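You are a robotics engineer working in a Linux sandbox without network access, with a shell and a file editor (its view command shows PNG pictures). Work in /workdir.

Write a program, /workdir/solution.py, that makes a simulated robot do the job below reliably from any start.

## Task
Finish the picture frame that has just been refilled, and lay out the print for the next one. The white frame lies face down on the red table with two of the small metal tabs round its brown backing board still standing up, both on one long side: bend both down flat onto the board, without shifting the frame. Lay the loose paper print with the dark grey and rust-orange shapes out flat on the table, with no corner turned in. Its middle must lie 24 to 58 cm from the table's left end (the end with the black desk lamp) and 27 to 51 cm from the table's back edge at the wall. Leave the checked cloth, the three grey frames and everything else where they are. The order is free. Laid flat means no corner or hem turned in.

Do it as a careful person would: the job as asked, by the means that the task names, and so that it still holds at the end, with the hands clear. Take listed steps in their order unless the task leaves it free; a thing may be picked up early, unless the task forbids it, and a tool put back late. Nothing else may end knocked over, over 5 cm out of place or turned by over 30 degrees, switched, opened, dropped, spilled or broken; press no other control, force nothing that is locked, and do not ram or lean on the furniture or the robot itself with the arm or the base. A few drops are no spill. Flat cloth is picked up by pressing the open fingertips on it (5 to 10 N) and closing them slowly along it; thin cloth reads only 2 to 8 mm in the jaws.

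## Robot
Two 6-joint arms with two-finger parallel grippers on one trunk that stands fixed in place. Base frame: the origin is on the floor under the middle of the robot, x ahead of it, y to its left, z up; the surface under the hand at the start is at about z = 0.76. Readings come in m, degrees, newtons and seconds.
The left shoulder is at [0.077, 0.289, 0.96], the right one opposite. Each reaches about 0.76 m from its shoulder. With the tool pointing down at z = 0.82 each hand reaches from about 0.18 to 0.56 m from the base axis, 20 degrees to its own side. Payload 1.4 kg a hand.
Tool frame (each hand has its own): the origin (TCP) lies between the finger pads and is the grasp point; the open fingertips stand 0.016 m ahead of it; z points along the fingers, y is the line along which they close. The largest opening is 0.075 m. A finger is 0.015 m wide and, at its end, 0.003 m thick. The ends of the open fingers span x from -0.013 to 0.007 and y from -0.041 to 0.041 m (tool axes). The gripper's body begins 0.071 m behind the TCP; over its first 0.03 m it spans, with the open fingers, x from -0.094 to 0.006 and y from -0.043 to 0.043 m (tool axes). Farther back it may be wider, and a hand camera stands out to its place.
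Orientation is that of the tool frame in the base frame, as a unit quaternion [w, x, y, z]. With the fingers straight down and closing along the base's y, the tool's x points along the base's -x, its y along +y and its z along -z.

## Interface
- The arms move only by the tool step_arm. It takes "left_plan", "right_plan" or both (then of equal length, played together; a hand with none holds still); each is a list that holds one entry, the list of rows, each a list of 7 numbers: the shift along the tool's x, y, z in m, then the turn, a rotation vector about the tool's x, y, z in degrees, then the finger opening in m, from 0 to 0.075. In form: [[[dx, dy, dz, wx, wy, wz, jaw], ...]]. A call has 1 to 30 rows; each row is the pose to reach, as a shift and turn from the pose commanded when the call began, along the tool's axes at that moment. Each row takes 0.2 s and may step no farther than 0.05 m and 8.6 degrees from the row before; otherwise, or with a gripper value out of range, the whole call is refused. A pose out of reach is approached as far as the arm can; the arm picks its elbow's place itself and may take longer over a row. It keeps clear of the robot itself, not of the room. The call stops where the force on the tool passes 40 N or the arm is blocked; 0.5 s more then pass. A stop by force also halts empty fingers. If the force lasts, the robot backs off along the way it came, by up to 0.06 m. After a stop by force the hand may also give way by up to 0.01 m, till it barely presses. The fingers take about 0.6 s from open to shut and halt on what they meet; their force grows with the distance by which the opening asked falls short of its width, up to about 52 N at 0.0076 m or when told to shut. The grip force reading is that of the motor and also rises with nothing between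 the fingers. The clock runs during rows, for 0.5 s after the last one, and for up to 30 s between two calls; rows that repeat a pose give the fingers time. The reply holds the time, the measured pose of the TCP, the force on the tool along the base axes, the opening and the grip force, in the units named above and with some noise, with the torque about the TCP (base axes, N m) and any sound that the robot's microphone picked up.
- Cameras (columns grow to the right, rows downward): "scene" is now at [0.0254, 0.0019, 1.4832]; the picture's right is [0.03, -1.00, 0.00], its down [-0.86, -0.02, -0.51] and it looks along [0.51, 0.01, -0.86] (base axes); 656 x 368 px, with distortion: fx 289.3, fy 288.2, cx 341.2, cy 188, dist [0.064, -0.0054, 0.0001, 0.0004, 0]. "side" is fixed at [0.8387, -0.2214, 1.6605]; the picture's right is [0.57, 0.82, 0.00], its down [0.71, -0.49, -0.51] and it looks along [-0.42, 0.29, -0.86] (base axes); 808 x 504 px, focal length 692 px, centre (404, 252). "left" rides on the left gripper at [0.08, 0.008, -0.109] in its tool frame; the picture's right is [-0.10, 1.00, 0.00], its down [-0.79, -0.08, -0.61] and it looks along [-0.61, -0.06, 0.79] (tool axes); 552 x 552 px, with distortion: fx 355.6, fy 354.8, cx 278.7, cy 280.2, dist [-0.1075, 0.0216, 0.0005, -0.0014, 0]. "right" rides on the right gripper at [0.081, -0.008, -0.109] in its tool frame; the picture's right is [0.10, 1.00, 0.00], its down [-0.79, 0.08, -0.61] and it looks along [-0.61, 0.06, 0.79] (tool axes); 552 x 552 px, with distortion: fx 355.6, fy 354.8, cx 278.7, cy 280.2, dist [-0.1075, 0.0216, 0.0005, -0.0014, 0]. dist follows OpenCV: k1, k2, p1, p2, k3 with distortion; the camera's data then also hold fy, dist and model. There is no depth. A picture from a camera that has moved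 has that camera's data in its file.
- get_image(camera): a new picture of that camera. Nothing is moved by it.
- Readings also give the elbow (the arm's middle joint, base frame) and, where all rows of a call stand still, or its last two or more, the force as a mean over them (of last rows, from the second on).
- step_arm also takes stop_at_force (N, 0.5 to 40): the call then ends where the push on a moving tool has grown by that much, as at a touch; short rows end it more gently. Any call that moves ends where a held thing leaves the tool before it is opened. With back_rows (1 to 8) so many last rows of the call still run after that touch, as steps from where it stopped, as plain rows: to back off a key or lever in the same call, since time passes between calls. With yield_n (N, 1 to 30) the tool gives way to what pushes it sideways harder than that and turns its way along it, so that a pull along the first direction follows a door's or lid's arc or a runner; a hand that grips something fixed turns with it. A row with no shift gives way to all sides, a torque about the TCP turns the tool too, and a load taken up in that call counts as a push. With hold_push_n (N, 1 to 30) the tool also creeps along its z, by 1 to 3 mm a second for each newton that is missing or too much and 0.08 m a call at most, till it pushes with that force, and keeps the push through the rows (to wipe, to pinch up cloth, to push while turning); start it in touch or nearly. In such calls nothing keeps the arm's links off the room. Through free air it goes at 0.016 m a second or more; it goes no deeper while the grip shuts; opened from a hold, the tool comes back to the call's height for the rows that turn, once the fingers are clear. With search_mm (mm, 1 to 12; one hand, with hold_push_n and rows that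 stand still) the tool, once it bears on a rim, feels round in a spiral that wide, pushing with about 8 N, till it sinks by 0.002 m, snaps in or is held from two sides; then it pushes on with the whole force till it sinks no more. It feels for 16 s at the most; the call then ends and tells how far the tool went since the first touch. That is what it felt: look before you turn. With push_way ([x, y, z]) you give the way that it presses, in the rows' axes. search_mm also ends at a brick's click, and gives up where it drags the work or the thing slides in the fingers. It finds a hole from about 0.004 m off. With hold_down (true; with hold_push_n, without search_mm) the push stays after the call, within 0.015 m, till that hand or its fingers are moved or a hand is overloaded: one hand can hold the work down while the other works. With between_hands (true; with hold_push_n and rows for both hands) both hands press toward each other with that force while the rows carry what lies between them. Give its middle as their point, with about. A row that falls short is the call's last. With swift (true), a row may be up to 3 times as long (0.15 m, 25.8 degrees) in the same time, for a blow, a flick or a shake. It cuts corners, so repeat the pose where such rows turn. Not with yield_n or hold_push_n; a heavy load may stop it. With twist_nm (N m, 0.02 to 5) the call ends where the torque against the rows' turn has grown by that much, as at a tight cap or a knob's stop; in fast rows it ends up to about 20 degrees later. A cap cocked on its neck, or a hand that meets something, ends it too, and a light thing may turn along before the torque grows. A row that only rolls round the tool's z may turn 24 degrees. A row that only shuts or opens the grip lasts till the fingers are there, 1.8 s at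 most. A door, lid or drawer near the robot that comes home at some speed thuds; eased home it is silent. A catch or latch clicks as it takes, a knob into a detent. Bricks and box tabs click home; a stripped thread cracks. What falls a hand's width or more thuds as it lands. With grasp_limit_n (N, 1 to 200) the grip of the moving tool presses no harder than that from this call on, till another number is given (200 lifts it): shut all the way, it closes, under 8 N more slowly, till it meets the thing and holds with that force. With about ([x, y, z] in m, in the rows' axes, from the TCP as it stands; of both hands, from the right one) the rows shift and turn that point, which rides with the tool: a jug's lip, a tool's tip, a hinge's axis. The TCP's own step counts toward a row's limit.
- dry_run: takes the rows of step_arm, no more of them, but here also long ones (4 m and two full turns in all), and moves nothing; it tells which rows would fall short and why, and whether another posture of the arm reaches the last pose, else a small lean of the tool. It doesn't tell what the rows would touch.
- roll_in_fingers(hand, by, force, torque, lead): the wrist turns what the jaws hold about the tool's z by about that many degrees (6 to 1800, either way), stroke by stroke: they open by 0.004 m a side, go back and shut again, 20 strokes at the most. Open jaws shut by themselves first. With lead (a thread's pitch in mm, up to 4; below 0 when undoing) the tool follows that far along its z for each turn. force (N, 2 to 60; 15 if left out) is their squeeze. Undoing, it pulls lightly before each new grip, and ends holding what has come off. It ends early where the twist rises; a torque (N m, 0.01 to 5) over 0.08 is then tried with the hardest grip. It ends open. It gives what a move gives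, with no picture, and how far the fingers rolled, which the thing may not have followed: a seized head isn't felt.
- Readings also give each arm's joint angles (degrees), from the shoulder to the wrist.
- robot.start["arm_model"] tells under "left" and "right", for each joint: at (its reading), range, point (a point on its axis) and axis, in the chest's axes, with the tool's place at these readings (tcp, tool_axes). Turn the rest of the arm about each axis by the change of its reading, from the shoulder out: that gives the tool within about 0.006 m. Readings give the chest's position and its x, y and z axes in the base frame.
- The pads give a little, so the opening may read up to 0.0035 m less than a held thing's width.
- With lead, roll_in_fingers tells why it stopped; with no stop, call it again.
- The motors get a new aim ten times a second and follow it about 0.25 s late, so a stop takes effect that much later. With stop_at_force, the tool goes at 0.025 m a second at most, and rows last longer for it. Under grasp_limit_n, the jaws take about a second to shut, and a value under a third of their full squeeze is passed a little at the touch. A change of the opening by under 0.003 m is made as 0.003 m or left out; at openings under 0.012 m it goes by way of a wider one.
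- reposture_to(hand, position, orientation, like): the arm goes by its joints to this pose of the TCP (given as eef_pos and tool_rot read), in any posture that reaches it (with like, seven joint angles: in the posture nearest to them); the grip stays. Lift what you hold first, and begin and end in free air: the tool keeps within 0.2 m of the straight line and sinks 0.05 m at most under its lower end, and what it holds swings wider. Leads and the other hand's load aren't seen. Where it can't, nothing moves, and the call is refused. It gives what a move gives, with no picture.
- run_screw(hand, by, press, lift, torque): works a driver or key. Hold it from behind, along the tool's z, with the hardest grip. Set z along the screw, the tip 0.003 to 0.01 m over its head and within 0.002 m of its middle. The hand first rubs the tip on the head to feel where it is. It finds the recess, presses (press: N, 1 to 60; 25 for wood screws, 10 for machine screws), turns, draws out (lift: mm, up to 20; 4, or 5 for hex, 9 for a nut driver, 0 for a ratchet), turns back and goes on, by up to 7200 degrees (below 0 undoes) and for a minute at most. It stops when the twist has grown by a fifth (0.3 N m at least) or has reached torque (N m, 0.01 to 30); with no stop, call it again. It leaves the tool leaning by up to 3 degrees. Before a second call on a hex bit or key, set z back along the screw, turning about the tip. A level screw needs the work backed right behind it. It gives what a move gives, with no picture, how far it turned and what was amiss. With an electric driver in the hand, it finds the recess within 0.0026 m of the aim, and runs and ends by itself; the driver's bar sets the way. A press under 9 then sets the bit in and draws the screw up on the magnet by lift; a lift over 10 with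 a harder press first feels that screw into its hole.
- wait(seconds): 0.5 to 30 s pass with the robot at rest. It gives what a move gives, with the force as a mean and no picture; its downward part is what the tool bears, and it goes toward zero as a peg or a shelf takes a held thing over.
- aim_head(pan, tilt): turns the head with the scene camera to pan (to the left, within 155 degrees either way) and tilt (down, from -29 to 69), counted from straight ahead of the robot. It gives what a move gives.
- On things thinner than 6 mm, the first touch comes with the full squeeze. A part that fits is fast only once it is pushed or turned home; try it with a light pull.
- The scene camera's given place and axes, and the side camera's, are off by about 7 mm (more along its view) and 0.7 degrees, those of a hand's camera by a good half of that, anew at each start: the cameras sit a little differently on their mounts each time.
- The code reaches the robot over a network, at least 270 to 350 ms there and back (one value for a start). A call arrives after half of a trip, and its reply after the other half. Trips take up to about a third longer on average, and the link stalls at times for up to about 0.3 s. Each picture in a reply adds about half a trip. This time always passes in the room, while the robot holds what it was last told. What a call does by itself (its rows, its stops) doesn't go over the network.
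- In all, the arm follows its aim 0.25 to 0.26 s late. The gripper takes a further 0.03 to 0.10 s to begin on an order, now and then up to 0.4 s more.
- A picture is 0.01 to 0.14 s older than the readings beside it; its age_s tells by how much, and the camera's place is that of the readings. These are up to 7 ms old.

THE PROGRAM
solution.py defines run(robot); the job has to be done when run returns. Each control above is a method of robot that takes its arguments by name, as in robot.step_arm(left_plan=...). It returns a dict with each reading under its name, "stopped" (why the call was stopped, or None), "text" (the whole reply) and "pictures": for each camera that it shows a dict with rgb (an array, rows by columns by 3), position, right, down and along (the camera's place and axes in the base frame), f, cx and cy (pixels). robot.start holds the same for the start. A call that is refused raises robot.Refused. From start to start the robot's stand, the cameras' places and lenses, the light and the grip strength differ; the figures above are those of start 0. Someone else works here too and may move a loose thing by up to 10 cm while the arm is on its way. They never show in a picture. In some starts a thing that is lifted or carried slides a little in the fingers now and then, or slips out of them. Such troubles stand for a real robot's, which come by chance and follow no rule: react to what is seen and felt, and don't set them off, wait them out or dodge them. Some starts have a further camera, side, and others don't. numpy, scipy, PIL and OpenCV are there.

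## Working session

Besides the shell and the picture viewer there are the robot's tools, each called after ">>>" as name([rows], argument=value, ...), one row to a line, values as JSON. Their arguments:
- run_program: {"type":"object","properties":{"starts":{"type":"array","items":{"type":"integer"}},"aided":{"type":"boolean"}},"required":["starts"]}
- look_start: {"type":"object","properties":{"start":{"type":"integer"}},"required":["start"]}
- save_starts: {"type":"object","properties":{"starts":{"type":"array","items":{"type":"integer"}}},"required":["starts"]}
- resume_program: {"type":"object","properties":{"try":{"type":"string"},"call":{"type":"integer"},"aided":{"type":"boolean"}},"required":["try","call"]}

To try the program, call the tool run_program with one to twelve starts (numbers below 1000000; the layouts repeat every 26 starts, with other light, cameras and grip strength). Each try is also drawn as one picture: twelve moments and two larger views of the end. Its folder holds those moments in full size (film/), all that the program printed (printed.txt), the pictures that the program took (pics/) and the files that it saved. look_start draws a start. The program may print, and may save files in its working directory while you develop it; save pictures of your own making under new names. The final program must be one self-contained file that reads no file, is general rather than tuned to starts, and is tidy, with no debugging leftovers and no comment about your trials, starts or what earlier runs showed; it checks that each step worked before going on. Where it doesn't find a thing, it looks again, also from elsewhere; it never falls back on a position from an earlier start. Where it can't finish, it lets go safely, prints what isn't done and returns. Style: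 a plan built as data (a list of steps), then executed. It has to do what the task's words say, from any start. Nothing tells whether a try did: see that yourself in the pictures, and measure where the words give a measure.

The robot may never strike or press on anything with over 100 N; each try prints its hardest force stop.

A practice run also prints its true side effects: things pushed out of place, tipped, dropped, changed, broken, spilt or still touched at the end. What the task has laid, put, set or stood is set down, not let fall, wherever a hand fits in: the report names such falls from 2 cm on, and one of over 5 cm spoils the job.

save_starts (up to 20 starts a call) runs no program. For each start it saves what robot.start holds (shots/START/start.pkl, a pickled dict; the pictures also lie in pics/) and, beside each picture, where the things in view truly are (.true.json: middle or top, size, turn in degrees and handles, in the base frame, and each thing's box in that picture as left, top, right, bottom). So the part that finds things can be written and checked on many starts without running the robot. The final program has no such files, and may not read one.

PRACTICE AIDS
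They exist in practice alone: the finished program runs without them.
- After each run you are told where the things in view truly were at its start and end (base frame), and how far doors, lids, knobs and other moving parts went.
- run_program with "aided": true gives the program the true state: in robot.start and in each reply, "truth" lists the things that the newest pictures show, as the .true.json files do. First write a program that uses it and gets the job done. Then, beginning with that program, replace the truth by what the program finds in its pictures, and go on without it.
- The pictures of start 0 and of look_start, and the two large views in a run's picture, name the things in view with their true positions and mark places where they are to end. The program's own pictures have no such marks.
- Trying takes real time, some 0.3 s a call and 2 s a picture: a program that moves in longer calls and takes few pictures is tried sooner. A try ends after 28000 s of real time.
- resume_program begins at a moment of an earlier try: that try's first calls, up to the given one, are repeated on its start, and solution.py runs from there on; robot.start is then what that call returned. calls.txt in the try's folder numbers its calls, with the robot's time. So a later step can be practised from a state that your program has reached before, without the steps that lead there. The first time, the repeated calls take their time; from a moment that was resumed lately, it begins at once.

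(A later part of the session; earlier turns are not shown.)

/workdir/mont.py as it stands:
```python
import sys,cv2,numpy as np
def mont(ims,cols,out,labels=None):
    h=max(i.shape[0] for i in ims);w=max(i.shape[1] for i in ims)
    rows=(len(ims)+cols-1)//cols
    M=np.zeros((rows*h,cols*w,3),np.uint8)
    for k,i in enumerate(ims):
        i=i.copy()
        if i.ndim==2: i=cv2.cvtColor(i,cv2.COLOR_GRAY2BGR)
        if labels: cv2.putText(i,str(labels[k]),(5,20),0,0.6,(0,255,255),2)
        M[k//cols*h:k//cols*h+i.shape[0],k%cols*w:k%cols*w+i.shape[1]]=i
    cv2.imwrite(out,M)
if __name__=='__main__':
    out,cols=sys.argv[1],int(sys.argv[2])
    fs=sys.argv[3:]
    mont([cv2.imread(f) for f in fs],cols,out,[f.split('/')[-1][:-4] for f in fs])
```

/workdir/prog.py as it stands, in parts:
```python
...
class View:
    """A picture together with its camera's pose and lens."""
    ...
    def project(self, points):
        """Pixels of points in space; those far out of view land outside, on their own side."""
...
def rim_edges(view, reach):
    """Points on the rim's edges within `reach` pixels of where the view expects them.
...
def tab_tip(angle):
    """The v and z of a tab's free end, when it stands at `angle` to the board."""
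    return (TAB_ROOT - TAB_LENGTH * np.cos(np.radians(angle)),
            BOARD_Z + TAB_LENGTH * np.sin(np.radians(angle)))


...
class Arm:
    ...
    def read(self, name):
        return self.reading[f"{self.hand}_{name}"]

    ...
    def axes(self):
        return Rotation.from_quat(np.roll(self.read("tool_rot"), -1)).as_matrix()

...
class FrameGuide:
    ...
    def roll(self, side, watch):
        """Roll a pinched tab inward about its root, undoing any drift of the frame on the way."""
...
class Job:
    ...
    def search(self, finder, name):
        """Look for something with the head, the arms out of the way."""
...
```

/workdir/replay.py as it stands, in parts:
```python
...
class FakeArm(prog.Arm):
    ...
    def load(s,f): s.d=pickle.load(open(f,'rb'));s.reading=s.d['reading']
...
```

```bash
cd /workdir && cat devwrap.py pm.py; ls runs/034_start1048 | head -80; cut -c1-260 runs/034_start1048/log.txt | head -90
```

```text
import sys,pickle,numpy as np
sys.path.insert(0,'/workdir')
np.set_printoptions(precision=4,suppress=True,linewidth=200)
LOG=open('log.txt','w',buffering=1)
def log(*a): print(*a,file=LOG)
mm=lambda a:'('+' '.join(f'{1000*x:.1f}' for x in a)+')'
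class Proxy:
    def __init__(s,r): s.r=r;s.start=r.start;s.Refused=r.Refused;s.n=0;s.k=0;s.last=r.start;s.truth=[]
    def __getattr__(s,name):
        f=getattr(s.r,name)
        def call(**kw):
            s.n+=1;r=f(**kw)
            if name=='step_arm':
                h='left' if 'left_plan' in kw else 'right';s.last=r
                o={k:v for k,v in kw.items() if 'plan' not in k and k!='push_way'}
                log(f"  [{s.n}] {h[0]} t={r['time_s']} n={len(kw[h+'_plan'][0])} p={mm(r[h+'_eef_pos'])} F={r[h+'_contact_force']} gap={r[h+'_finger_gap']} G={r[h+'_grasp_force']} {o or ''} {r['stopped'] or ''} {' '.join('!!'+l for l in r['text'].splitlines() if 'reach' in l or 'sound' in l or 'left the' in l)} {s.told(r.get('truth',[]))}")
            if name=='get_image':
                d=dict(r);d['reading']={k:v for k,v in s.last.items() if k!='pictures'}
                s.file=f"p{s.k:02d}_{kw['camera']}.pkl";pickle.dump(d,open(s.file,'wb'));s.k+=1
                s.truth=r.get('truth',[]);log(f"  [{s.n}] {s.file} {s.told()}")
            return r
        return call
    def told(s,truth=None):
        o=[]
        for t in (s.truth if truth is None else truth):
            n=t['name']
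            if n=='white picture frame': o.append(f"fr={t['centre'][:2]},{t['yaw']}")
            if 'left tab' in n and 'frame' in n: o.append(f"{n[12]}={t['now']}")
            if 'print' in n: o.append(f"pr={t['centre'][:2]},{t['lies_open']}")
            if 'cloth' in n: o.append(f"cl={t['centre'][:2]}")
        return ' '.join(sorted(o))
def instrument(prog,px):
    look=prog.FrameGuide.look
    def l(s,*a,**k):
        v=look(s,*a,**k)
        log(f"       tip={mm(s.tip)} shift={mm(s.fix[0])} turn={prog.Rotation.from_matrix(s.fix[1]).as_rotvec(degrees=True).round(1)} te={mm(s.tip_error)}")
        pickle.dump((v.position,v.axes),open(px.file.replace('.pkl','.pose'),'wb'))
        return v
    prog.FrameGuide.look=l
    dr=prog.FrameWatch.drift
    def drf(s,p):
        r=dr(s,p);log(f"       DRIFT ({r[0][0]*1000:.1f},{r[0][1]*1000:.1f},{r[1]:.1f})");return r
    prog.FrameWatch.drift=drf
    def mk(f,name):
        def g(s,*a,**k): log(name,a);return f(s,*a,**k)
        return g
    prog.Job.view_frame=mk(prog.Job.view_frame,'view_frame')
    prog.PLAN[:]=[st._replace(action=mk(st.action,st.action.__name__)) if st.action else st for st in prog.PLAN]
    for name in('tab_angle','standing_tabs','touch_point','has_left_its_place','find_board','find_zone','find_print'):
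        def mk2(f,name=name):
            def g(*a):
                r=f(*a);log('      ',name,'->',getattr(r,'rect',r));return r
            return g
        setattr(prog,name,mk2(getattr(prog,name)))
def run(robot,patch=None):
    import prog
    px=Proxy(robot);instrument(prog,px)
    if patch: patch(prog,px)
    prog.run(px)
import sys,glob,pickle,cv2,numpy as np
from mont import mont
run=glob.glob(f'runs/{sys.argv[1]}*')[0];crop=None;ims=[];lab=[]
args=sys.argv[2:]
if args[0].startswith('c'): crop=[int(a) for a in args[0][1:].split(',')];args=args[1:]
for k in args:
    f=glob.glob(f'{run}/p{int(k):02d}_*.pkl')[0];d=pickle.load(open(f,'rb'))
    i=list(d['pictures'].values())[0]['rgb'][...,::-1]
    if crop: x,y,s,z=crop;i=cv2.resize(i[y-s:y+s,x-s:x+s],None,fx=z,fy=z,interpolation=cv2.INTER_CUBIC)
    ims.append(np.ascontiguousarray(i));lab.append(k)
mont(ims,min(len(ims),4 if crop else 3),'v/a.png',lab)
calls.txt
film
film.png
log.txt
p00_scene.pkl
p01_scene.pkl
p02_right.pkl
p02_right.pose
p03_right.pkl
p04_right.pkl
p04_right.pose
p05_right.pkl
p05_right.pose
p06_right.pkl
p06_right.pose
p07_right.pkl
p07_right.pose
p08_right.pkl
p08_right.pose
p09_right.pkl
p09_right.pose
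p10_scene.pkl
p11_scene.pkl
p12_scene.pkl
p13_scene.pkl
p14_scene.pkl
p15_scene.pkl
p16_right.pkl
p16_right.pose
p17_right.pkl
p17_right.pose
p18_right.pkl
p18_right.pose
p19_right.pkl
p19_right.pose
p20_right.pkl
p20_right.pose
p21_right.pkl
p21_right.pose
p22_right.pkl
p22_right.pose
p23_right.pkl
p23_right.pose
p24_right.pkl
p24_right.pose
p25_right.pkl
p25_right.pose
p26_right.pkl
p26_right.pose
p27_right.pkl
p27_right.pose
p28_right.pkl
p28_right.pose
p29_right.pkl
p29_right.pose
p30_right.pkl
p30_right.pose
p31_right.pkl
p31_right.pose
p32_right.pkl
p32_right.pose
p33_right.pkl
p33_right.pose
p34_right.pkl
p34_right.pose
p35_right.pkl
p35_right.pose
p36_right.pkl
p36_right.pose
p37_right.pkl
p37_right.pose
p38_right.pkl
p38_right.pose
p39_right.pkl
p39_right.pose
p40_right.pkl
p40_right.pose
p41_right.pkl
p41_right.pose
p42_right.pkl
find_tabs (0,)
view_frame (0.07,)
  [1] l t=3.2 n=10 p=(248.4 379.4 995.7) F=[-3.0, -2.0, -2.9] gap=0.075 G=0.0    cl=[0.549, -0.182] fr=[0.4, -0.39],-90.0 pr=[0.661, -0.031],1.0 u=90.0
  [2] r t=5.2 n=6 p=(247.8 -451.5 995.4) F=[-2.5, 1.9, -2.9] gap=0.075 G=0.1    fr=[0.4, -0.39],-90.0 pr=[0.661, -0.031],1.0 u=90.0
  [4] p00_scene.pkl fr=[0.4, -0.39],-90.0 pr=[0.661, -0.031],1.0 u=90.0
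       find_board -> Rect(centre=array([ 0.4034, -0.3929]), size=array([0.3006, 0.2092]), yaw=-0.7639007568359375)
  [5] p01_scene.pkl fr=[0.4, -0.39],-90.0 pr=[0.661, -0.031],1.0 u=90.0
  [6] r t=9.7 n=4 p=(337.7 -382.8 975.0) F=[-3.9, -0.5, -1.4] gap=0.0 G=37.1    cl=[0.549, -0.182] fr=[0.4, -0.39],-90.0 pr=[0.661, -0.031],1.0 u=90.0
  [7] p02_right.pkl cl=[0.549, -0.182] fr=[0.4, -0.39],-90.0 l=90.0 pr=[0.661, -0.031],1.0 u=90.0
       tip=(-55.3 3.5 174.3) shift=(10.6 -5.8 -8.7) turn=[ 0.1 -7.7 -5.6] te=(0.0 0.0 0.0)
  [8] r t=12.4 n=6 p=(342.7 -381.1 861.8) F=[-0.7, -0.4, 1.4] gap=0.0747 G=0.0    cl=[0.549, -0.182] fr=[0.4, -0.39],-90.0 l=90.0 pr=[0.661, -0.031],1.0 u=90.0
  [9] p03_right.pkl cl=[0.549, -0.182] fr=[0.4, -0.39],-90.0 l=90.0 pr=[0.661, -0.031],1.0 u=90.0
  [10] r t=15.0 n=6 p=(462.9 -379.9 870.4) F=[-5.0, 1.8, -0.9] gap=0.0 G=36.3    cl=[0.549, -0.182] fr=[0.4, -0.39],-90.0 l=90.0 pr=[0.661, -0.031],1.0 u=90.0
  [11] p04_right.pkl cl=[0.549, -0.182] fr=[0.4, -0.39],-90.0 pr=[0.661, -0.031],1.0 u=90.0
       tip=(69.5 7.0 81.6) shift=(15.3 -5.3 -4.9) turn=[ 1.  -7.3 -5.2] te=(4.8 -1.5 -9.4)
       standing_tabs -> [Tab(u=np.float64(0.07475000000000008), side=1)]
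view_frame (-0.07,)
  [12] r t=17.7 n=6 p=(328.9 -371.5 863.2) F=[1.9, 0.1, -0.9] gap=0.0 G=36.5    cl=[0.549, -0.182] fr=[0.4, -0.39],-90.0 pr=[0.661, -0.031],1.0 u=90.0
  [13] p05_right.pkl cl=[0.549, -0.182] fr=[0.4, -0.39],-90.0 l=90.0 pr=[0.661, -0.031],1.0 u=90.0
       tip=(-70.6 16.0 67.6) shift=(11.1 -2.8 -13.0) turn=[ 0.1 -7.9 -5.6] te=(4.8 -1.5 -9.4)
       standing_tabs -> [Tab(u=np.float64(-0.07524999999999996), side=1)]
view_frame (np.float64(0.07475000000000008),)
  [14] r t=20.5 n=6 p=(469.8 -386.6 881.2) F=[-2.4, 0.9, 0.8] gap=0.0 G=35.6    cl=[0.549, -0.182] fr=[0.4, -0.39],-90.0 l=90.0 pr=[0.661, -0.031],1.0 u=90.0
  [15] p06_right.pkl cl=[0.549, -0.182] fr=[0.4, -0.39],-90.0 pr=[0.661, -0.031],1.0 u=90.0
       tip=(77.0 -0.2 93.5) shift=(15.6 -5.9 -3.7) turn=[ 1.1 -7.3 -5.1] te=(4.8 -1.5 -9.4)
       standing_tabs -> [Tab(u=np.float64(0.07475000000000015), side=1)]
       tab_angle -> 90
tip_tab (0, 0)
  [16] r t=23.1 n=6 p=(446.2 -271.8 832.2) F=[-5.7, -1.7, 0.7] gap=0.014 G=0.1    cl=[0.549, -0.182] fr=[0.4, -0.39],-90.0 pr=[0.661, -0.031],1.0 u=90.0
  [17] p07_right.pkl cl=[0.549, -0.182] fr=[0.4, -0.39],-90.0 pr=[0.661, -0.031],1.0 u=90.0
       tip=(51.6 122.2 42.6) shift=(15.6 2.3 -5.6) turn=[ 2.5 -7.3 -5.2] te=(4.8 -1.5 -9.4)
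  [18] r t=25.6 n=5 p=(461.7 -284.7 808.0) F=[-4.8, 0.5, 0.8] gap=0.014 G=0.0    cl=[0.549, -0.182] fr=[0.4, -0.39],-90.0 pr=[0.661, -0.031],1.0 u=90.0
  [19] p08_right.pkl cl=[0.549, -0.182] fr=[0.4, -0.39],-90.0 pr=[0.661, -0.031],1.0 u=90.0
       tip=(67.1 109.2 19.2) shift=(15.5 2.0 -4.9) turn=[ 2.3 -7.4 -5.1] te=(4.8 -1.5 -9.4)
  [20] r t=27.9 n=4 p=(470.7 -288.5 791.3) F=[-5.0, -0.1, 0.5] gap=0.014 G=0.0    cl=[0.549, -0.182] fr=[0.4, -0.39],-90.0 pr=[0.661, -0.031],1.0 u=90.0
  [21] p09_right.pkl cl=[0.549, -0.182] fr=[0.4, -0.39],-90.0 pr=[0.661, -0.031],1.0 u=90.0
       tip=(76.2 105.3 2.8) shift=(15.4 1.7 -4.6) turn=[ 2.2 -7.3 -5.1] te=(4.8 -1.5 -9.4)
  [22] r t=30.2 n=3 p=(472.2 -288.4 791.0) F=[-4.7, 0.9, 0.2] gap=0.0 G=50.7    cl=[0.549, -0.182] fr=[0.4, -0.391],-90.0 pr=[0.661, -0.031],1.0 u=89.5
  [23] p10_scene.pkl cl=[0.549, -0.182] fr=[0.4, -0.391],-90.0 pr=[0.661, -0.031],1.0 u=89.5
       DRIFT (0.5,-1.1,-0.2)
  [24] r t=32.4 n=4 p=(473.0 -292.5 789.1) F=[-5.4, 1.8, 0.2] gap=0.0 G=50.3    cl=[0.549, -0.182] fr=[0.4, -0.393],-90.0 pr=[0.661, -0.031],1.0 u=76.6
  [25] p11_scene.pkl cl=[0.549, -0.182] fr=[0.4, -0.393],-90.0 pr=[0.661, -0.031],1.0 u=76.6
       DRIFT (1.1,-3.2,-0.4)
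  [26] r t=34.5 n=3 p=(473.5 -295.3 787.8) F=[-4.7, 2.9, 0.6] gap=0.0 G=50.5    cl=[0.549, -0.182] fr=[0.4, -0.394],-91.0 pr=[0.661, -0.031],1.0 u=66.6
  [27] p12_scene.pkl cl=[0.549, -0.182] fr=[0.4, -0.394],-91.0 pr=[0.661, -0.031],1.0 u=66.6
       DRIFT (0.8,-4.5,-0.5)
  [28] r t=36.6 n=3 p=(474.2 -296.2 787.0) F=[-1.0, 0.6, 1.3] gap=0.0 G=50.5    cl=[0.549, -0.182] fr=[0.4, -0.394],-91.0 pr=[0.661, -0.031],1.0 u=57.8
  [29] p13_scene.pkl cl=[0.549, -0.182] fr=[0.4, -0.394],-91.0 pr=[0.661, -0.031],1.0 u=57.8
       DRIFT (0.6,-4.7,-0.5)
  [30] r t=38.7 n=3 p=(474.7 -295.7 786.3) F=[-3.9, 1.9, 2.2] gap=0.0 G=50.7    cl=[0.549, -0.182] fr=[0.399, -0.394],-90.0 pr=[0.661, -0.031],1.0 u=48.8
  [31] p14_scene.pkl cl=[0.549, -0.182] fr=[0.399, -0.394],-90.0 pr=[0.661, -0.031],1.0 u=48.8
       DRIFT (0.3,-4.2,-0.4)
  [32] r t=40.8 n=3 p=(474.4 -293.8 785.3) F=[-3.3, 0.7, 3.0] gap=0.0 G=50.4    cl=[0.549, -0.182] fr=[0.399, -0.391],-90.0 pr=[0.661, -0.031],1.0 u=39.9
  [33] p15_scene.pkl cl=[0.549, -0.182] fr=[0.399, -0.391],-90.0 pr=[0.661, -0.031],1.0 u=39.9
       DRIFT (-1.1,-0.9,0.1)
  [34] r t=43.2 n=3 p=(474.1 -292.0 786.3) F=[-3.3, 1.4, 2.6] gap=0.006 G=0.2    cl=[0.549, -0.182] fr=[0.399, -0.391],-90.0 pr=[0.661, -0.031],1.0 u=39.8
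  [35] r t=46.0 n=10 p=(453.8 -317.4 839.0) F=[3.7, -0.8, -0.4] gap=0.006 G=0.1    cl=[0.549, -0.182] fr=[0.399, -0.391],-90.0 pr=[0.661, -0.031],1.0 u=39.8
view_frame (np.float64(0.07475000000000008),)
  [36] r t=47.8 n=4 p=(464.6 -383.4 867.9) F=[-1.2, 0.4, -2.1] gap=0.0 G=40.7    cl=[0.549, -0.182] fr=[0.399, -0.391],-90.0 pr=[0.661, -0.031],1.0 u=39.8
  [37] p16_right.pkl cl=[0.549, -0.182] fr=[0.399, -0.391],-90.0 pr=[0.661, -0.031],1.0 u=39.8
       tip=(72.3 5.0 80.0) shift=(16.3 -3.6 -3.9) turn=[ 1.3 -7.4 -5.1] te=(4.8 -1.5 -9.4)
       standing_tabs -> []
       tab_angle -> 40.694158456152664
press_tab (0, 0)
  [38] r t=50.2 n=5 p=(451.2 -287.0 846.2) F=[-5.0, -1.4, -0.1] gap=0.0 G=40.4    cl=[0.549, -0.182] fr=[0.399, -0.391],-90.0 pr=[0.661, -0.031],1.0 u=39.8
  [39] p17_right.pkl cl=[0.549, -0.182] fr=[0.399, -0.391],-90.0 pr=[0.661, -0.031],1.0 u=39.8
       tip=(54.0 109.3 54.3) shift=(14.0 4.8 -9.0) turn=[ 1.9 -7.2 -5.4] te=(4.8 -1.5 -9.4)
  [40] r t=53.1 n=7 p=(472.1 -298.3 802.9) F=[-5.3, 0.3, 1.2] gap=0.0 G=40.9    cl=[0.549, -0.182] fr=[0.399, -0.391],-90.0 pr=[0.661, -0.031],1.0 u=39.8
  [41] p18_right.pkl cl=[0.549, -0.182] fr=[0.399, -0.391],-90.0 pr=[0.661, -0.031],1.0 u=39.8
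       tip=(76.0 97.8 10.4) shift=(15.0 4.2 -9.6) turn=[ 1.6 -7.3 -5.4] te=(4.8 -1.5 -9.4)
  [42] r t=57.6 n=15 p=(474.9 -300.0 788.7) F=[3.4, 2.2, 16.5] gap=0.0 G=40.7 {'hold_push_n': 18}   cl=[0.549, -0.182] fr=[0.399, -0.391],-90.0 pr=[0.661, -0.031],1.0 u=39.8
  [43] r t=59.1 n=3 p=(458.4 -302.2 805.7) F=[1.0, 0.4, -2.9] gap=0.0 G=40.5    cl=[0.549, -0.182] fr=[0.392, -0.391],-89.0 pr=[0.661, -0.031],1.0 u=39.8
  [44] r t=60.5 n=3 p=(424.0 -302.7 857.4) F=[8.8, 1.1, -0.4] gap=0.0 G=41.2    cl=[0.549, -0.182] fr=[0.392, -0.391],-89.0 pr=[0.661, -0.031],1.0 u=39.8
view_frame (np.float64(0.07475000000000008),)
  [45] r t=62.4 n=5 p=(464.1 -391.7 875.7) F=[2.1, 0.0, 0.4] gap=0.0 G=40.4    cl=[0.549, -0.182] fr=[0.392, -0.391],-89.0 pr=[0.661, -0.031],1.0 u=39.8
  [46] p19_right.pkl cl=[0.549, -0.182] fr=[0.392, -0.391],-89.0 pr=[0.661, -0.031],1.0 u=39.8
       tip=(78.7 -5.3 87.6) shift=(23.1 -5.8 -4.2) turn=[ 1.  -7.4 -6.4] te=(4.8 -1.5 -9.4)
       standing_tabs -> []
       tab_angle -> 40.6166141739771
press_tab (0, 1)
  [47] r t=64.9 n=5 p=(444.5 -284.0 842.2) F=[-5.0, 0.7, 0.9] gap=0.0 G=40.5    cl=[0.549, -0.182] fr=[0.392, -0.391],-89.0 pr=[0.661, -0.031],1.0 u=39.8
  [48] p20_right.pkl cl=[0.549, -0.182] fr=[0.392, -0.391],-89.0 pr=[0.661, -0.031],1.0 u=39.8
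       tip=(55.3 110.6 51.1) shift=(22.2 3.1 -8.2) turn=[ 1.7 -7.2 -6.8] te=(4.8 -1.5 -9.4)
  [49] r t=67.6 n=6 p=(462.5 -296.5 804.7) F=[-5.6, 0.1, 0.3] gap=0.0 G=40.3    cl=[0.549, -0.182] fr=[0.392, -0.391],-89.0 pr=[0.661, -0.031],1.0 u=39.8
  [50] p21_right.pkl cl=[0.549, -0.182] fr=[0.392, -0.391],-89.0 pr=[0.661, -0.031],1.0 u=39.8
       tip=(73.7 97.8 12.9) shift=(22.4 2.4 -8.9) turn=[ 1.4 -7.3 -6.8] te=(4.8 -1.5 -9.4)
  [51] r t=72.1 n=15 p=(466.3 -298.1 788.2) F=[1.9, 2.2, 22.1] gap=0.0 G=40.6 {'hold_push_n': 23}   cl=[0.549, -0.182] fr=[0.392, -0.392],-89.0 pr=[0.661, -0.031],1.0 u=39.7
  [52] r t=73.6 n=3 p=(448.7 -301.7 798.1) F=[-2.5, 1.2, -2.3] gap=0.0 G=40.7    cl=[0.549, -0.182] fr=[0.383, -0.394],-87.0 pr=[0.661, -0.031],1.0 u=39.7
  [53] r t=75.1 n=3 p=(415.7 -301.5 858.0) F=[4.5, 0.7, 0.5] gap=0.0 G=41.0    cl=[0.549, -0.182] fr=[0.383, -0.394],-87.0 pr=[0.661, -0.031],1.0 u=39.7
view_frame (np.float64(0.07475000000000008),)
```

```bash
cd /workdir; cat solution.py; python pm.py 034_start1048 c270,330,110,2 9 18 21 && ls runs/034_start1048/film
```

```text
import sys
sys.path.insert(0,'/workdir')
import devwrap
def run(robot): devwrap.run(robot)
00_0s.png
01_13s.png
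02_35s.png
03_48s.png
04_82s.png
05_107s.png
06_154s.png
07_177s.png
08_196s.png
09_225s.png
10_249s.png
11_252s.png
```

View /workdir/v/a.png

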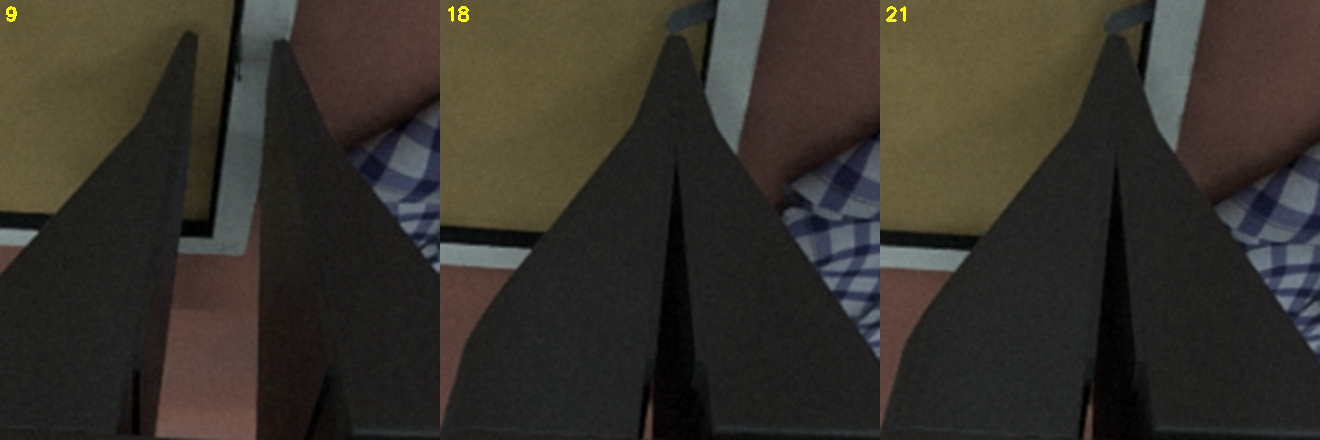

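```bash
cd /workdir && cat > ov.py <<'EOF'
"""overlay before-press pictures: python ov.py RUN..."""
import sys,glob,pickle,re,cv2,numpy as np,prog
from mont import mont
from scipy.spatial.transform import Rotation
ims=[];lab=[]
for a in sys.argv[1:]:
  for run in sorted(glob.glob(f'runs/{a}*')):
    L=open(run+'/log.txt').read().splitlines()
    last=None;ang=None;tabs=[];cur=None
    for i,l in enumerate(L):
        m=re.search(r'(p\d+_right)\.pkl',l)
        if m: last=m.group(1)
        if 'tip=' in l: tl=l
        if 'tab_angle ->' in l: ang=float(l.split('->')[1])
        m=re.match(r'view_frame \(np.float64\(([-\d.]+)',l)
        if m: u=float(m.group(1))
        if 'hold_push_n' in l and '] r ' in l:
            d=pickle.load(open(f'{run}/{last}.pkl','rb'));pos,ax=pickle.load(open(f'{run}/{last}.pose','rb'))
            v=prog.View(d['pictures']['right']);p0,a0=v.position.copy(),v.axes.copy()
            te=np.array([float(x) for x in re.search(r'te=\((.*)\)',tl).group(1).split()])/1000
            r=d['reading'];R=Rotation.from_quat(np.roll(r['right_tool_rot'],-1)).as_matrix();t=np.array(r['right_eef_pos'])
            fc=v.project(t+(np.array([[.0055,-.003,.016],[.0055,.003,.016],[-.0055,.003,.016],[-.0055,-.003,.016]])+te)@R.T)
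            v.position,v.axes=pos,ax
            tv,tz=prog.tab_tip(ang)
            tb=v.project(np.array([[u-.0025,.1065,-.004],[u+.0025,.1065,-.004],[u+.0025,tv,tz],[u-.0025,tv,tz]]))
            c=fc[:2].mean(0).round().astype(int);s=36;z=4
            im=np.clip(v.rgb*1.6,0,255).astype(np.uint8)[c[1]-s:c[1]+s,c[0]-s:c[0]+s,::-1]
            im=np.ascontiguousarray(cv2.resize(im,None,fx=z,fy=z,interpolation=cv2.INTER_CUBIC))
            for q,col in((fc,(0,0,255)),(tb,(0,255,0))):
                cv2.polylines(im,[((q-c+s+.5)*z).round().astype(np.int32)],True,col,1)
            Rf=ax@a0.T@R
            lean=np.degrees(np.arcsin(Rf[0,2]));roll=np.degrees(np.arcsin(Rf[1,2]));yaw=np.degrees(np.arctan2(-Rf[1,0],-Rf[0,0]))
            res=next((float(x.split('->')[1]) for x in L[i:] if 'tab_angle ->' in x),-1)
            print(run[5:],last,f'lean {lean:.1f} roll {roll:.1f} yaw {yaw:.1f} te',te*1000,re.search(r'tip=\(.*?\)',tl).group(0),f'-> {res:.0f}')
            ims.append(im);lab.append(f'{run.split("start")[1]} {last[1:3]} {res:.0f}')
mont(ims,min(len(ims),5),'v/a.png',lab)
EOF
python ov.py 034
```

```text
034_start1002 p22_right lean 0.2 roll -0.4 yaw 0.5 te [-2.4 -3.8 -2.9] tip=(74.3 97.3 10.0) -> 1
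034_start1002 p42_right lean 0.2 roll 0.0 yaw 0.2 te [-2.4 -3.8 -2.9] tip=(-74.5 96.7 11.1) -> 1
034_start1011 p19_right lean -0.9 roll 0.2 yaw 0.0 te [ 2.1  0.9 -1.7] tip=(73.5 96.3 9.5) -> 3
034_start1011 p37_right lean -0.7 roll -0.0 yaw -0.2 te [ 2.1  0.9 -1.7] tip=(-73.8 97.8 11.3) -> 1
034_start1015 p20_right lean -0.4 roll -0.0 yaw 0.1 te [-0.2  1.  -0. ] tip=(71.9 98.0 10.3) -> 5
034_start1015 p38_right lean -0.5 roll -0.5 yaw 0.0 te [-0.2  1.  -0. ] tip=(-75.9 98.6 12.8) -> 5
034_start1022 p21_right lean 4.2 roll 0.2 yaw 0.0 te [ 2.1 -0.5 -1.5] tip=(72.8 97.2 9.0) -> 4
034_start1022 p39_right lean -0.2 roll 0.9 yaw 0.2 te [ 2.1 -0.5 -1.5] tip=(-76.1 97.8 12.4) -> 3
034_start1034 p24_right lean -0.2 roll -0.1 yaw 0.0 te [-0.4  1.  -0.4] tip=(75.0 95.6 11.3) -> 3
034_start1034 p41_right lean 0.5 roll 0.2 yaw -0.0 te [-0.4  1.  -0.4] tip=(-76.0 97.8 9.2) -> 3
034_start1048 p18_right lean 3.6 roll 0.2 yaw -0.1 te [ 4.8 -1.5 -9.4] tip=(76.0 97.8 10.4) -> 41
034_start1048 p21_right lean 3.0 roll 0.7 yaw -0.2 te [ 4.8 -1.5 -9.4] tip=(73.7 97.8 12.9) -> 40
034_start1048 p27_right lean 3.4 roll 0.6 yaw -0.3 te [ 4.8 -1.5 -9.4] tip=(75.3 97.1 10.3) -> 40
034_start1048 p33_right lean 3.1 roll 0.7 yaw -0.8 te [ 4.8 -1.5 -9.4] tip=(74.5 97.7 11.4) -> 40
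034_start1048 p38_right lean 3.9 roll 0.5 yaw -0.6 te [ 4.8 -1.5 -9.4] tip=(74.1 96.6 10.8) -> 40
034_start1048 p66_right lean -0.6 roll 1.5 yaw 0.4 te [ 4.6 -1.6 -9.3] tip=(-77.9 96.9 10.2) -> 1
034_start105 p20_right lean -0.6 roll 0.1 yaw 0.1 te [  5.6  -5.4 -10.8] tip=(72.9 96.6 11.0) -> 3
034_start105 p37_right lean 0.1 roll -0.1 yaw 0.0 te [  5.6  -5.4 -10.8] tip=(-76.9 97.3 11.1) -> 5
034_start1059 p19_right lean 0.0 roll 0.2 yaw 0.1 te [-7.   2.6  6.5] tip=(74.9 96.8 10.2) -> 5
034_start1059 p37_right lean -0.5 roll -0.2 yaw -0.1 te [-7.   2.6  6.5] tip=(-76.4 96.9 9.9) -> 1
```

View /workdir/v/a.png

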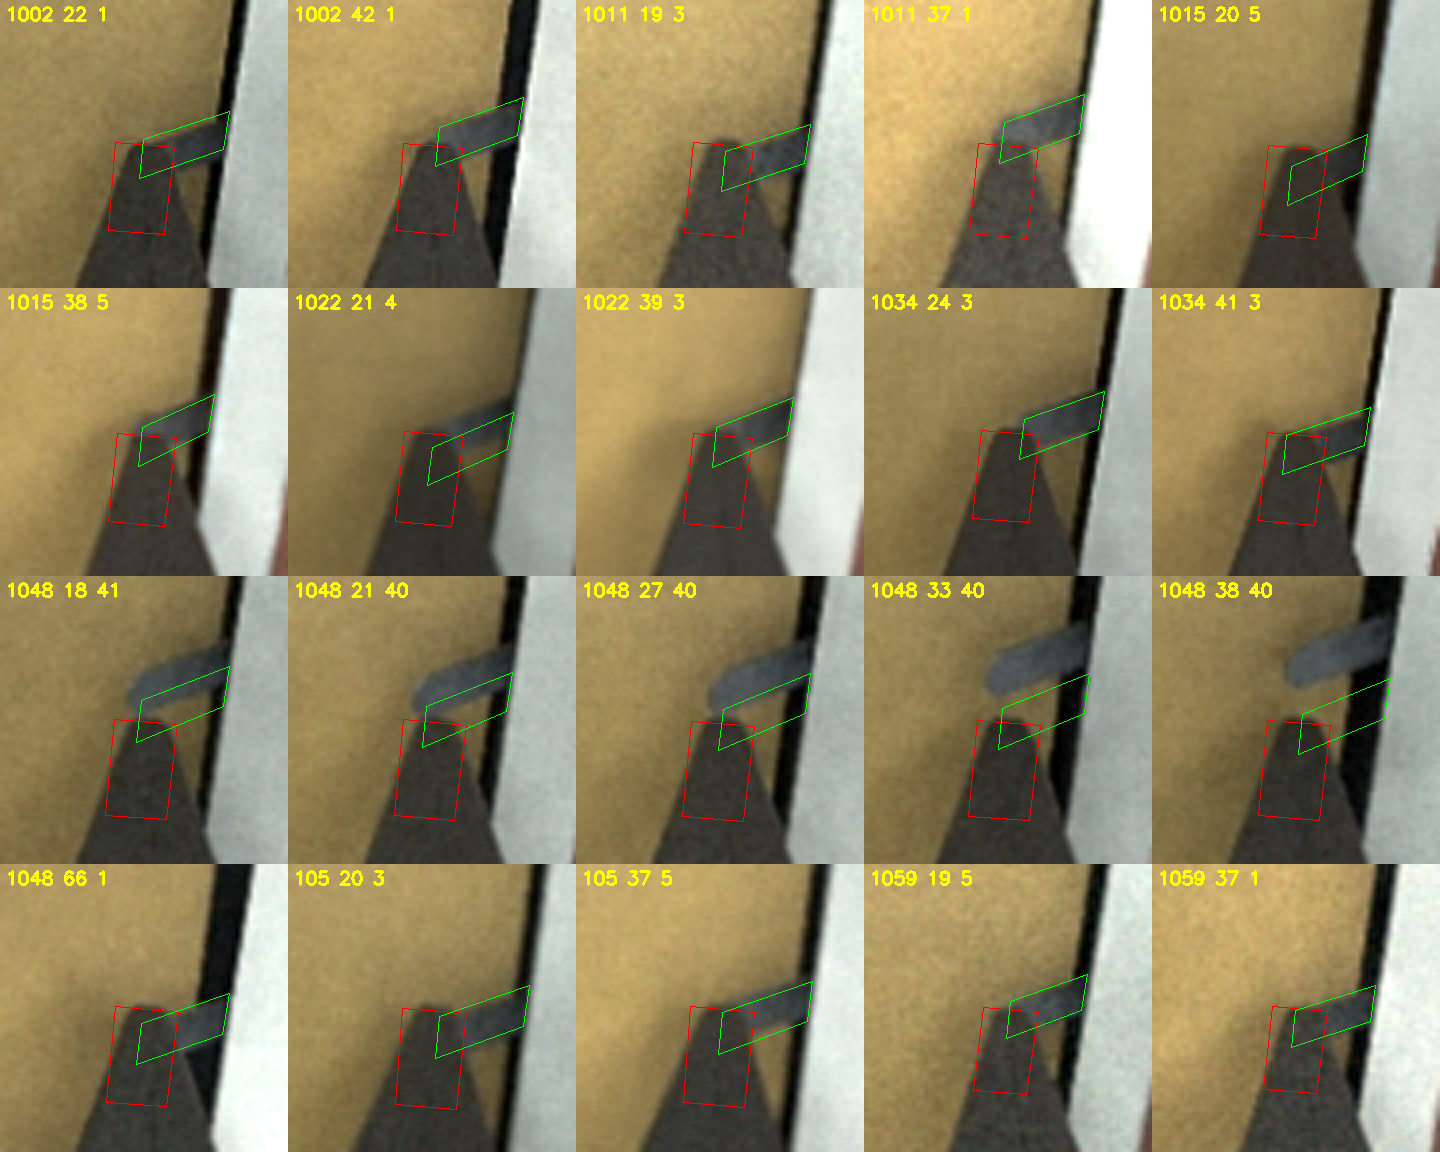

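```bash
cd /workdir && cat > ov2.py <<'EOF'
"""rim overlay: python ov2.py RUN idx..."""
import sys,glob,pickle,cv2,numpy as np,prog
from mont import mont
run=glob.glob(f'runs/{sys.argv[1]}*')[0];ims=[];lab=[]
for k in sys.argv[2:]:
    f=f'{run}/p{int(k):02d}_right'
    d=pickle.load(open(f+'.pkl','rb'));v=prog.View(d['pictures']['right'])
    v.position,v.axes=pickle.load(open(f+'.pose','rb'))
    im=np.ascontiguousarray(np.clip(v.rgb*1.4,0,255).astype(np.uint8)[...,::-1])
    px,an,di=prog.rim_edges(v,3)
    for h in (prog.RIM_INNER,prog.RIM_OUTER):
        c=np.array([[1,1],[1,-1],[-1,-1],[-1,1],[1,1]])*h
        P=np.concatenate([np.linspace(c[i],c[i+1],60) for i in range(4)])
        for q in v.project(np.c_[P,np.zeros(len(P))]): cv2.circle(im,tuple(q.round().astype(int)),0,(0,0,255),1)
    for q in px: cv2.circle(im,tuple(q.round().astype(int)),1,(0,255,0),-1)
    for u in(-.075,.075):
        for s in(-1,1): cv2.circle(im,tuple(v.project(np.array([u,s*.1065,-.004])).round().astype(int)),6,(255,0,0),1)
    from collections import Counter
    print(k,v.position.round(4),Counter(tuple(a[:2]) for a in an.tolist()))
    ims.append(im);lab.append(k)
mont(ims,min(len(ims),3),'v/a.png',lab)
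EOF
python ov2.py 034_start1048 2 16 17 18 38 9
```

```text
2 [-0.1506  0.0027  0.2881] Counter({(0.0, 0.116): 91, (-0.0, -0.1065): 90, (-0.0, -0.116): 90, (0.0, 0.1065): 89, (0.1505, 0.0): 49, (0.16, 0.0): 48})
16 [-0.0289  0.0021  0.1733] Counter({(0.1505, 0.0): 65, (0.16, 0.0): 64, (0.0, 0.1065): 50, (0.0, 0.116): 46, (-0.0, -0.1065): 43, (-0.0, -0.116): 43})
17 [-0.0268  0.1019  0.1656] Counter({(0.1505, 0.0): 52, (0.16, 0.0): 52, (0.0, 0.1065): 41, (0.0, 0.116): 37})
18 [-0.0058  0.0916  0.1214] Counter({(0.1505, 0.0): 38, (0.16, 0.0): 38, (0.0, 0.116): 38, (0.0, 0.1065): 33})
38 [-0.0083  0.0906  0.1213] Counter({(0.16, 0.0): 39, (0.0, 0.116): 39, (0.1505, 0.0): 38, (0.0, 0.1065): 34})
9 [-0.0233  0.0969  0.0976] Counter({(0.0, 0.1065): 49, (0.0, 0.116): 41, (0.1505, 0.0): 35, (0.16, 0.0): 35})
```

View /workdir/v/a.png

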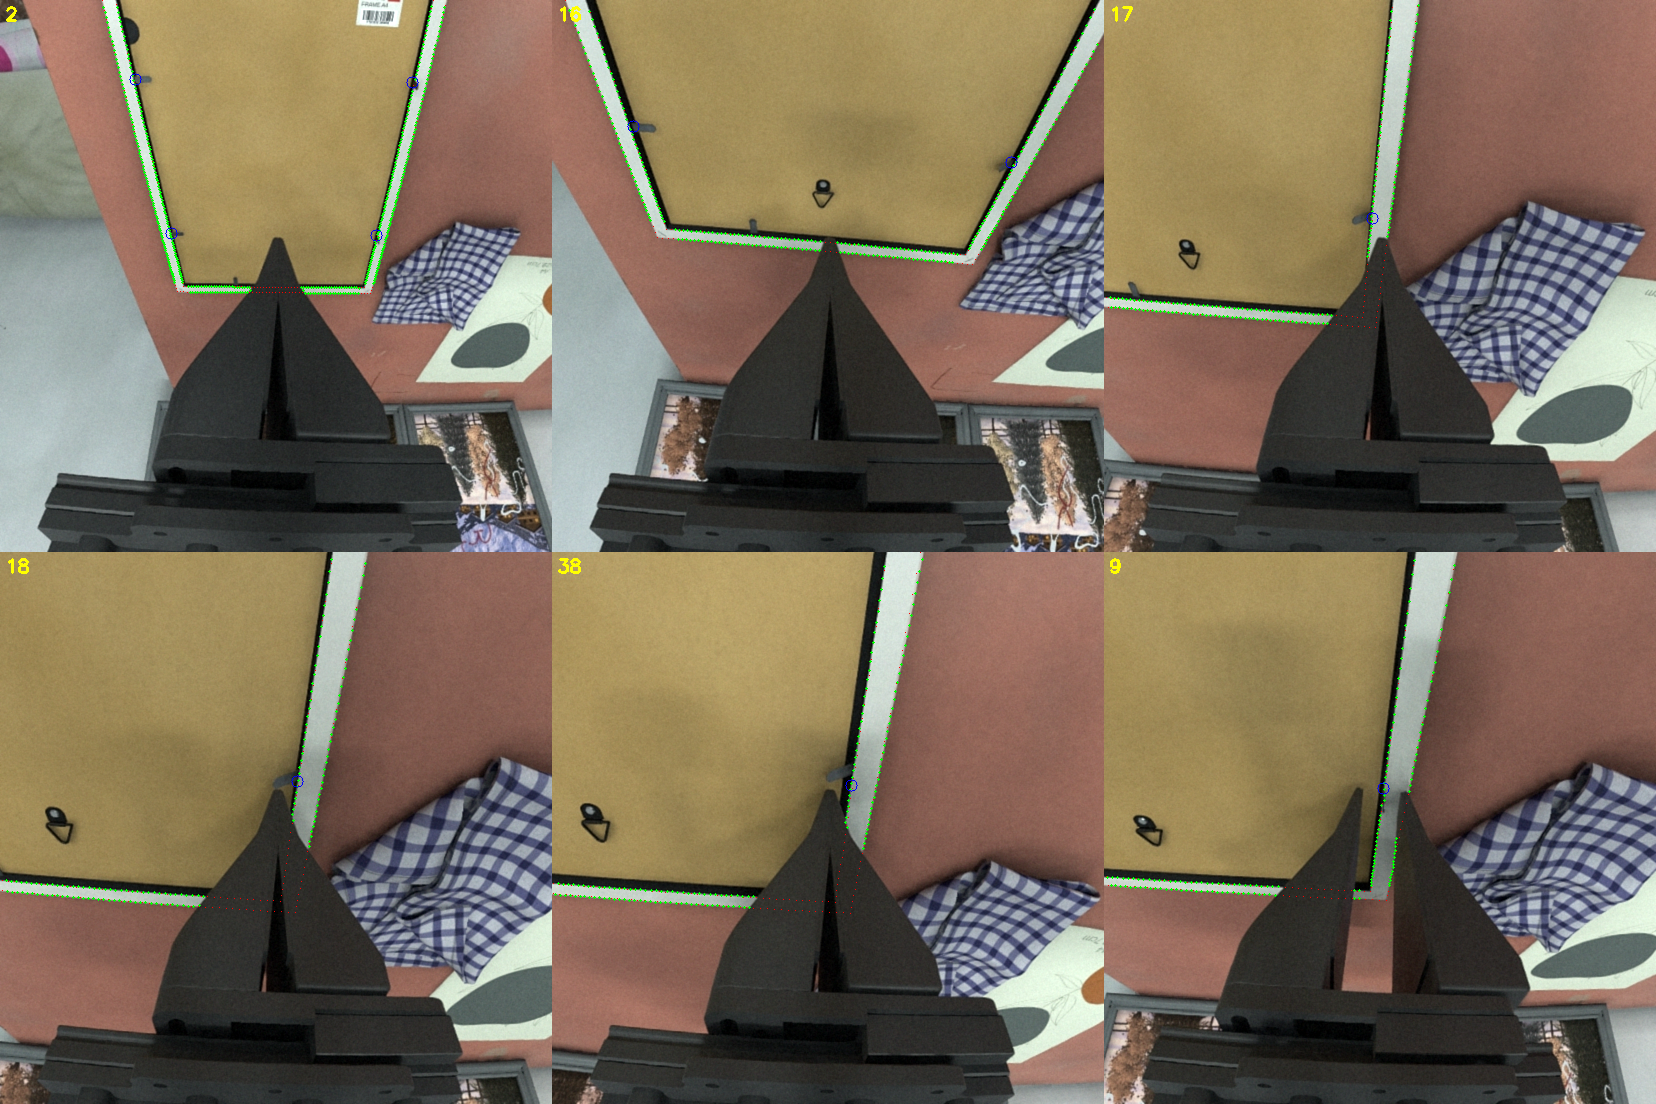

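```bash
cd /workdir && ls runs | tr '\n' ' ' && cat > cv_.py <<'EOF'
"""collect close views from logs -> close.pkl"""
import sys,glob,pickle,re,numpy as np
out=[]
nums=lambda s:np.array([float(x) for x in re.findall(r'-?\d+\.?\d*(?:e-?\d+)?',s)])
for run in sorted(glob.glob('runs/0[23]*')):
    n=int(run[5:8])
    if n<23 or not glob.glob(run+'/log.txt'): continue
    L=open(run+'/log.txt').read().splitlines()
    mode=None;k=0
    for i,l in enumerate(L):
        m=re.search(r'(p\d+_right)\.pkl',l)
        if m: last=m.group(1)
        if 'find_board -> Rect' in l:
            x=nums(l.split('->')[1].replace('float64','').replace('float32',''));board=(x[:2],x[-1])
        if 'tab_angle ->' in l: ang=float(l.split('->')[1])
        m=re.match(r'view_frame \((?:np.float64\()?([-\d.]+)',l)
        if m: u=float(m.group(1));mode='over'
        if l.startswith('press_tab'): mode='press';k=0;step=l
        if l.startswith('tip_tab'): mode='tip';k=0;step=l
        if l.startswith('find_tabs'): mode='over'
        m=re.match(r'\s+tip=\((.*?)\) shift=\((.*?)\) turn=\[(.*?)\] te=\((.*?)\)',l)
        if m:
            tip,shift,turn,te=[nums(g) for g in m.groups()]
            if mode=='over': anchor=(shift/1000,turn)
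            elif mode:
                nxt=L[i+1] if i+1<len(L) else ''
                res=next((float(x.split('->')[1]) for x in L[i:] if 'tab_angle ->' in x),-1)
                out.append(dict(run=run,file=last,mode=mode,k=k,u=u,ang=ang,board=board,anchor=anchor,fix=(shift/1000,turn),te=te/1000,tip=tip/1000,final='hold_push' in nxt or (mode=='tip' and 'gap=0.0 ' in nxt),res=res,step=step));k+=1
pickle.dump(out,open('close.pkl','wb'));print(len(out),sum(o['final'] and o['mode']=='press' for o in out))
EOF
python cv_.py
```

```text
002_start0 004_start0 005_start0 006_start0 007_start0 008_start0 008_start1 008_start2 009_start1 010_start1 011_start1 012_start1 013_start0 013_start1 013_start2 013_start3 013_start4 013_start5 013_start6 013_start7 014_start0 014_start1 015_start0 015_start2 015_start3 015_start4 015_start5 016_start0 016_start2 016_start3 016_start4 016_start6 017_start3 018_start10 018_start11 018_start12 018_start3 018_start8 018_start9 019_start9 020_start10 020_start13 020_start14 020_start2 020_start8 020_start9 021_start10 021_start2 021_start9 022_start14 022_start2 022_start8 022_start9 023_start14 023_start15 023_start16 023_start17 023_start18 023_start9 024_start17 025_start10 025_start17 025_start19 025_start7 026_start13 026_start20 026_start6 027_start21 027_start3 028_start104 028_start105 028_start106 028_start107 028_start113 028_start116 028_start123 028_start140 028_start166 028_start192 029_start105 034_start1002 034_start1011 034_start1015 034_start1022 034_start1034 034_start1048 034_start105 034_start1059 357 55
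```

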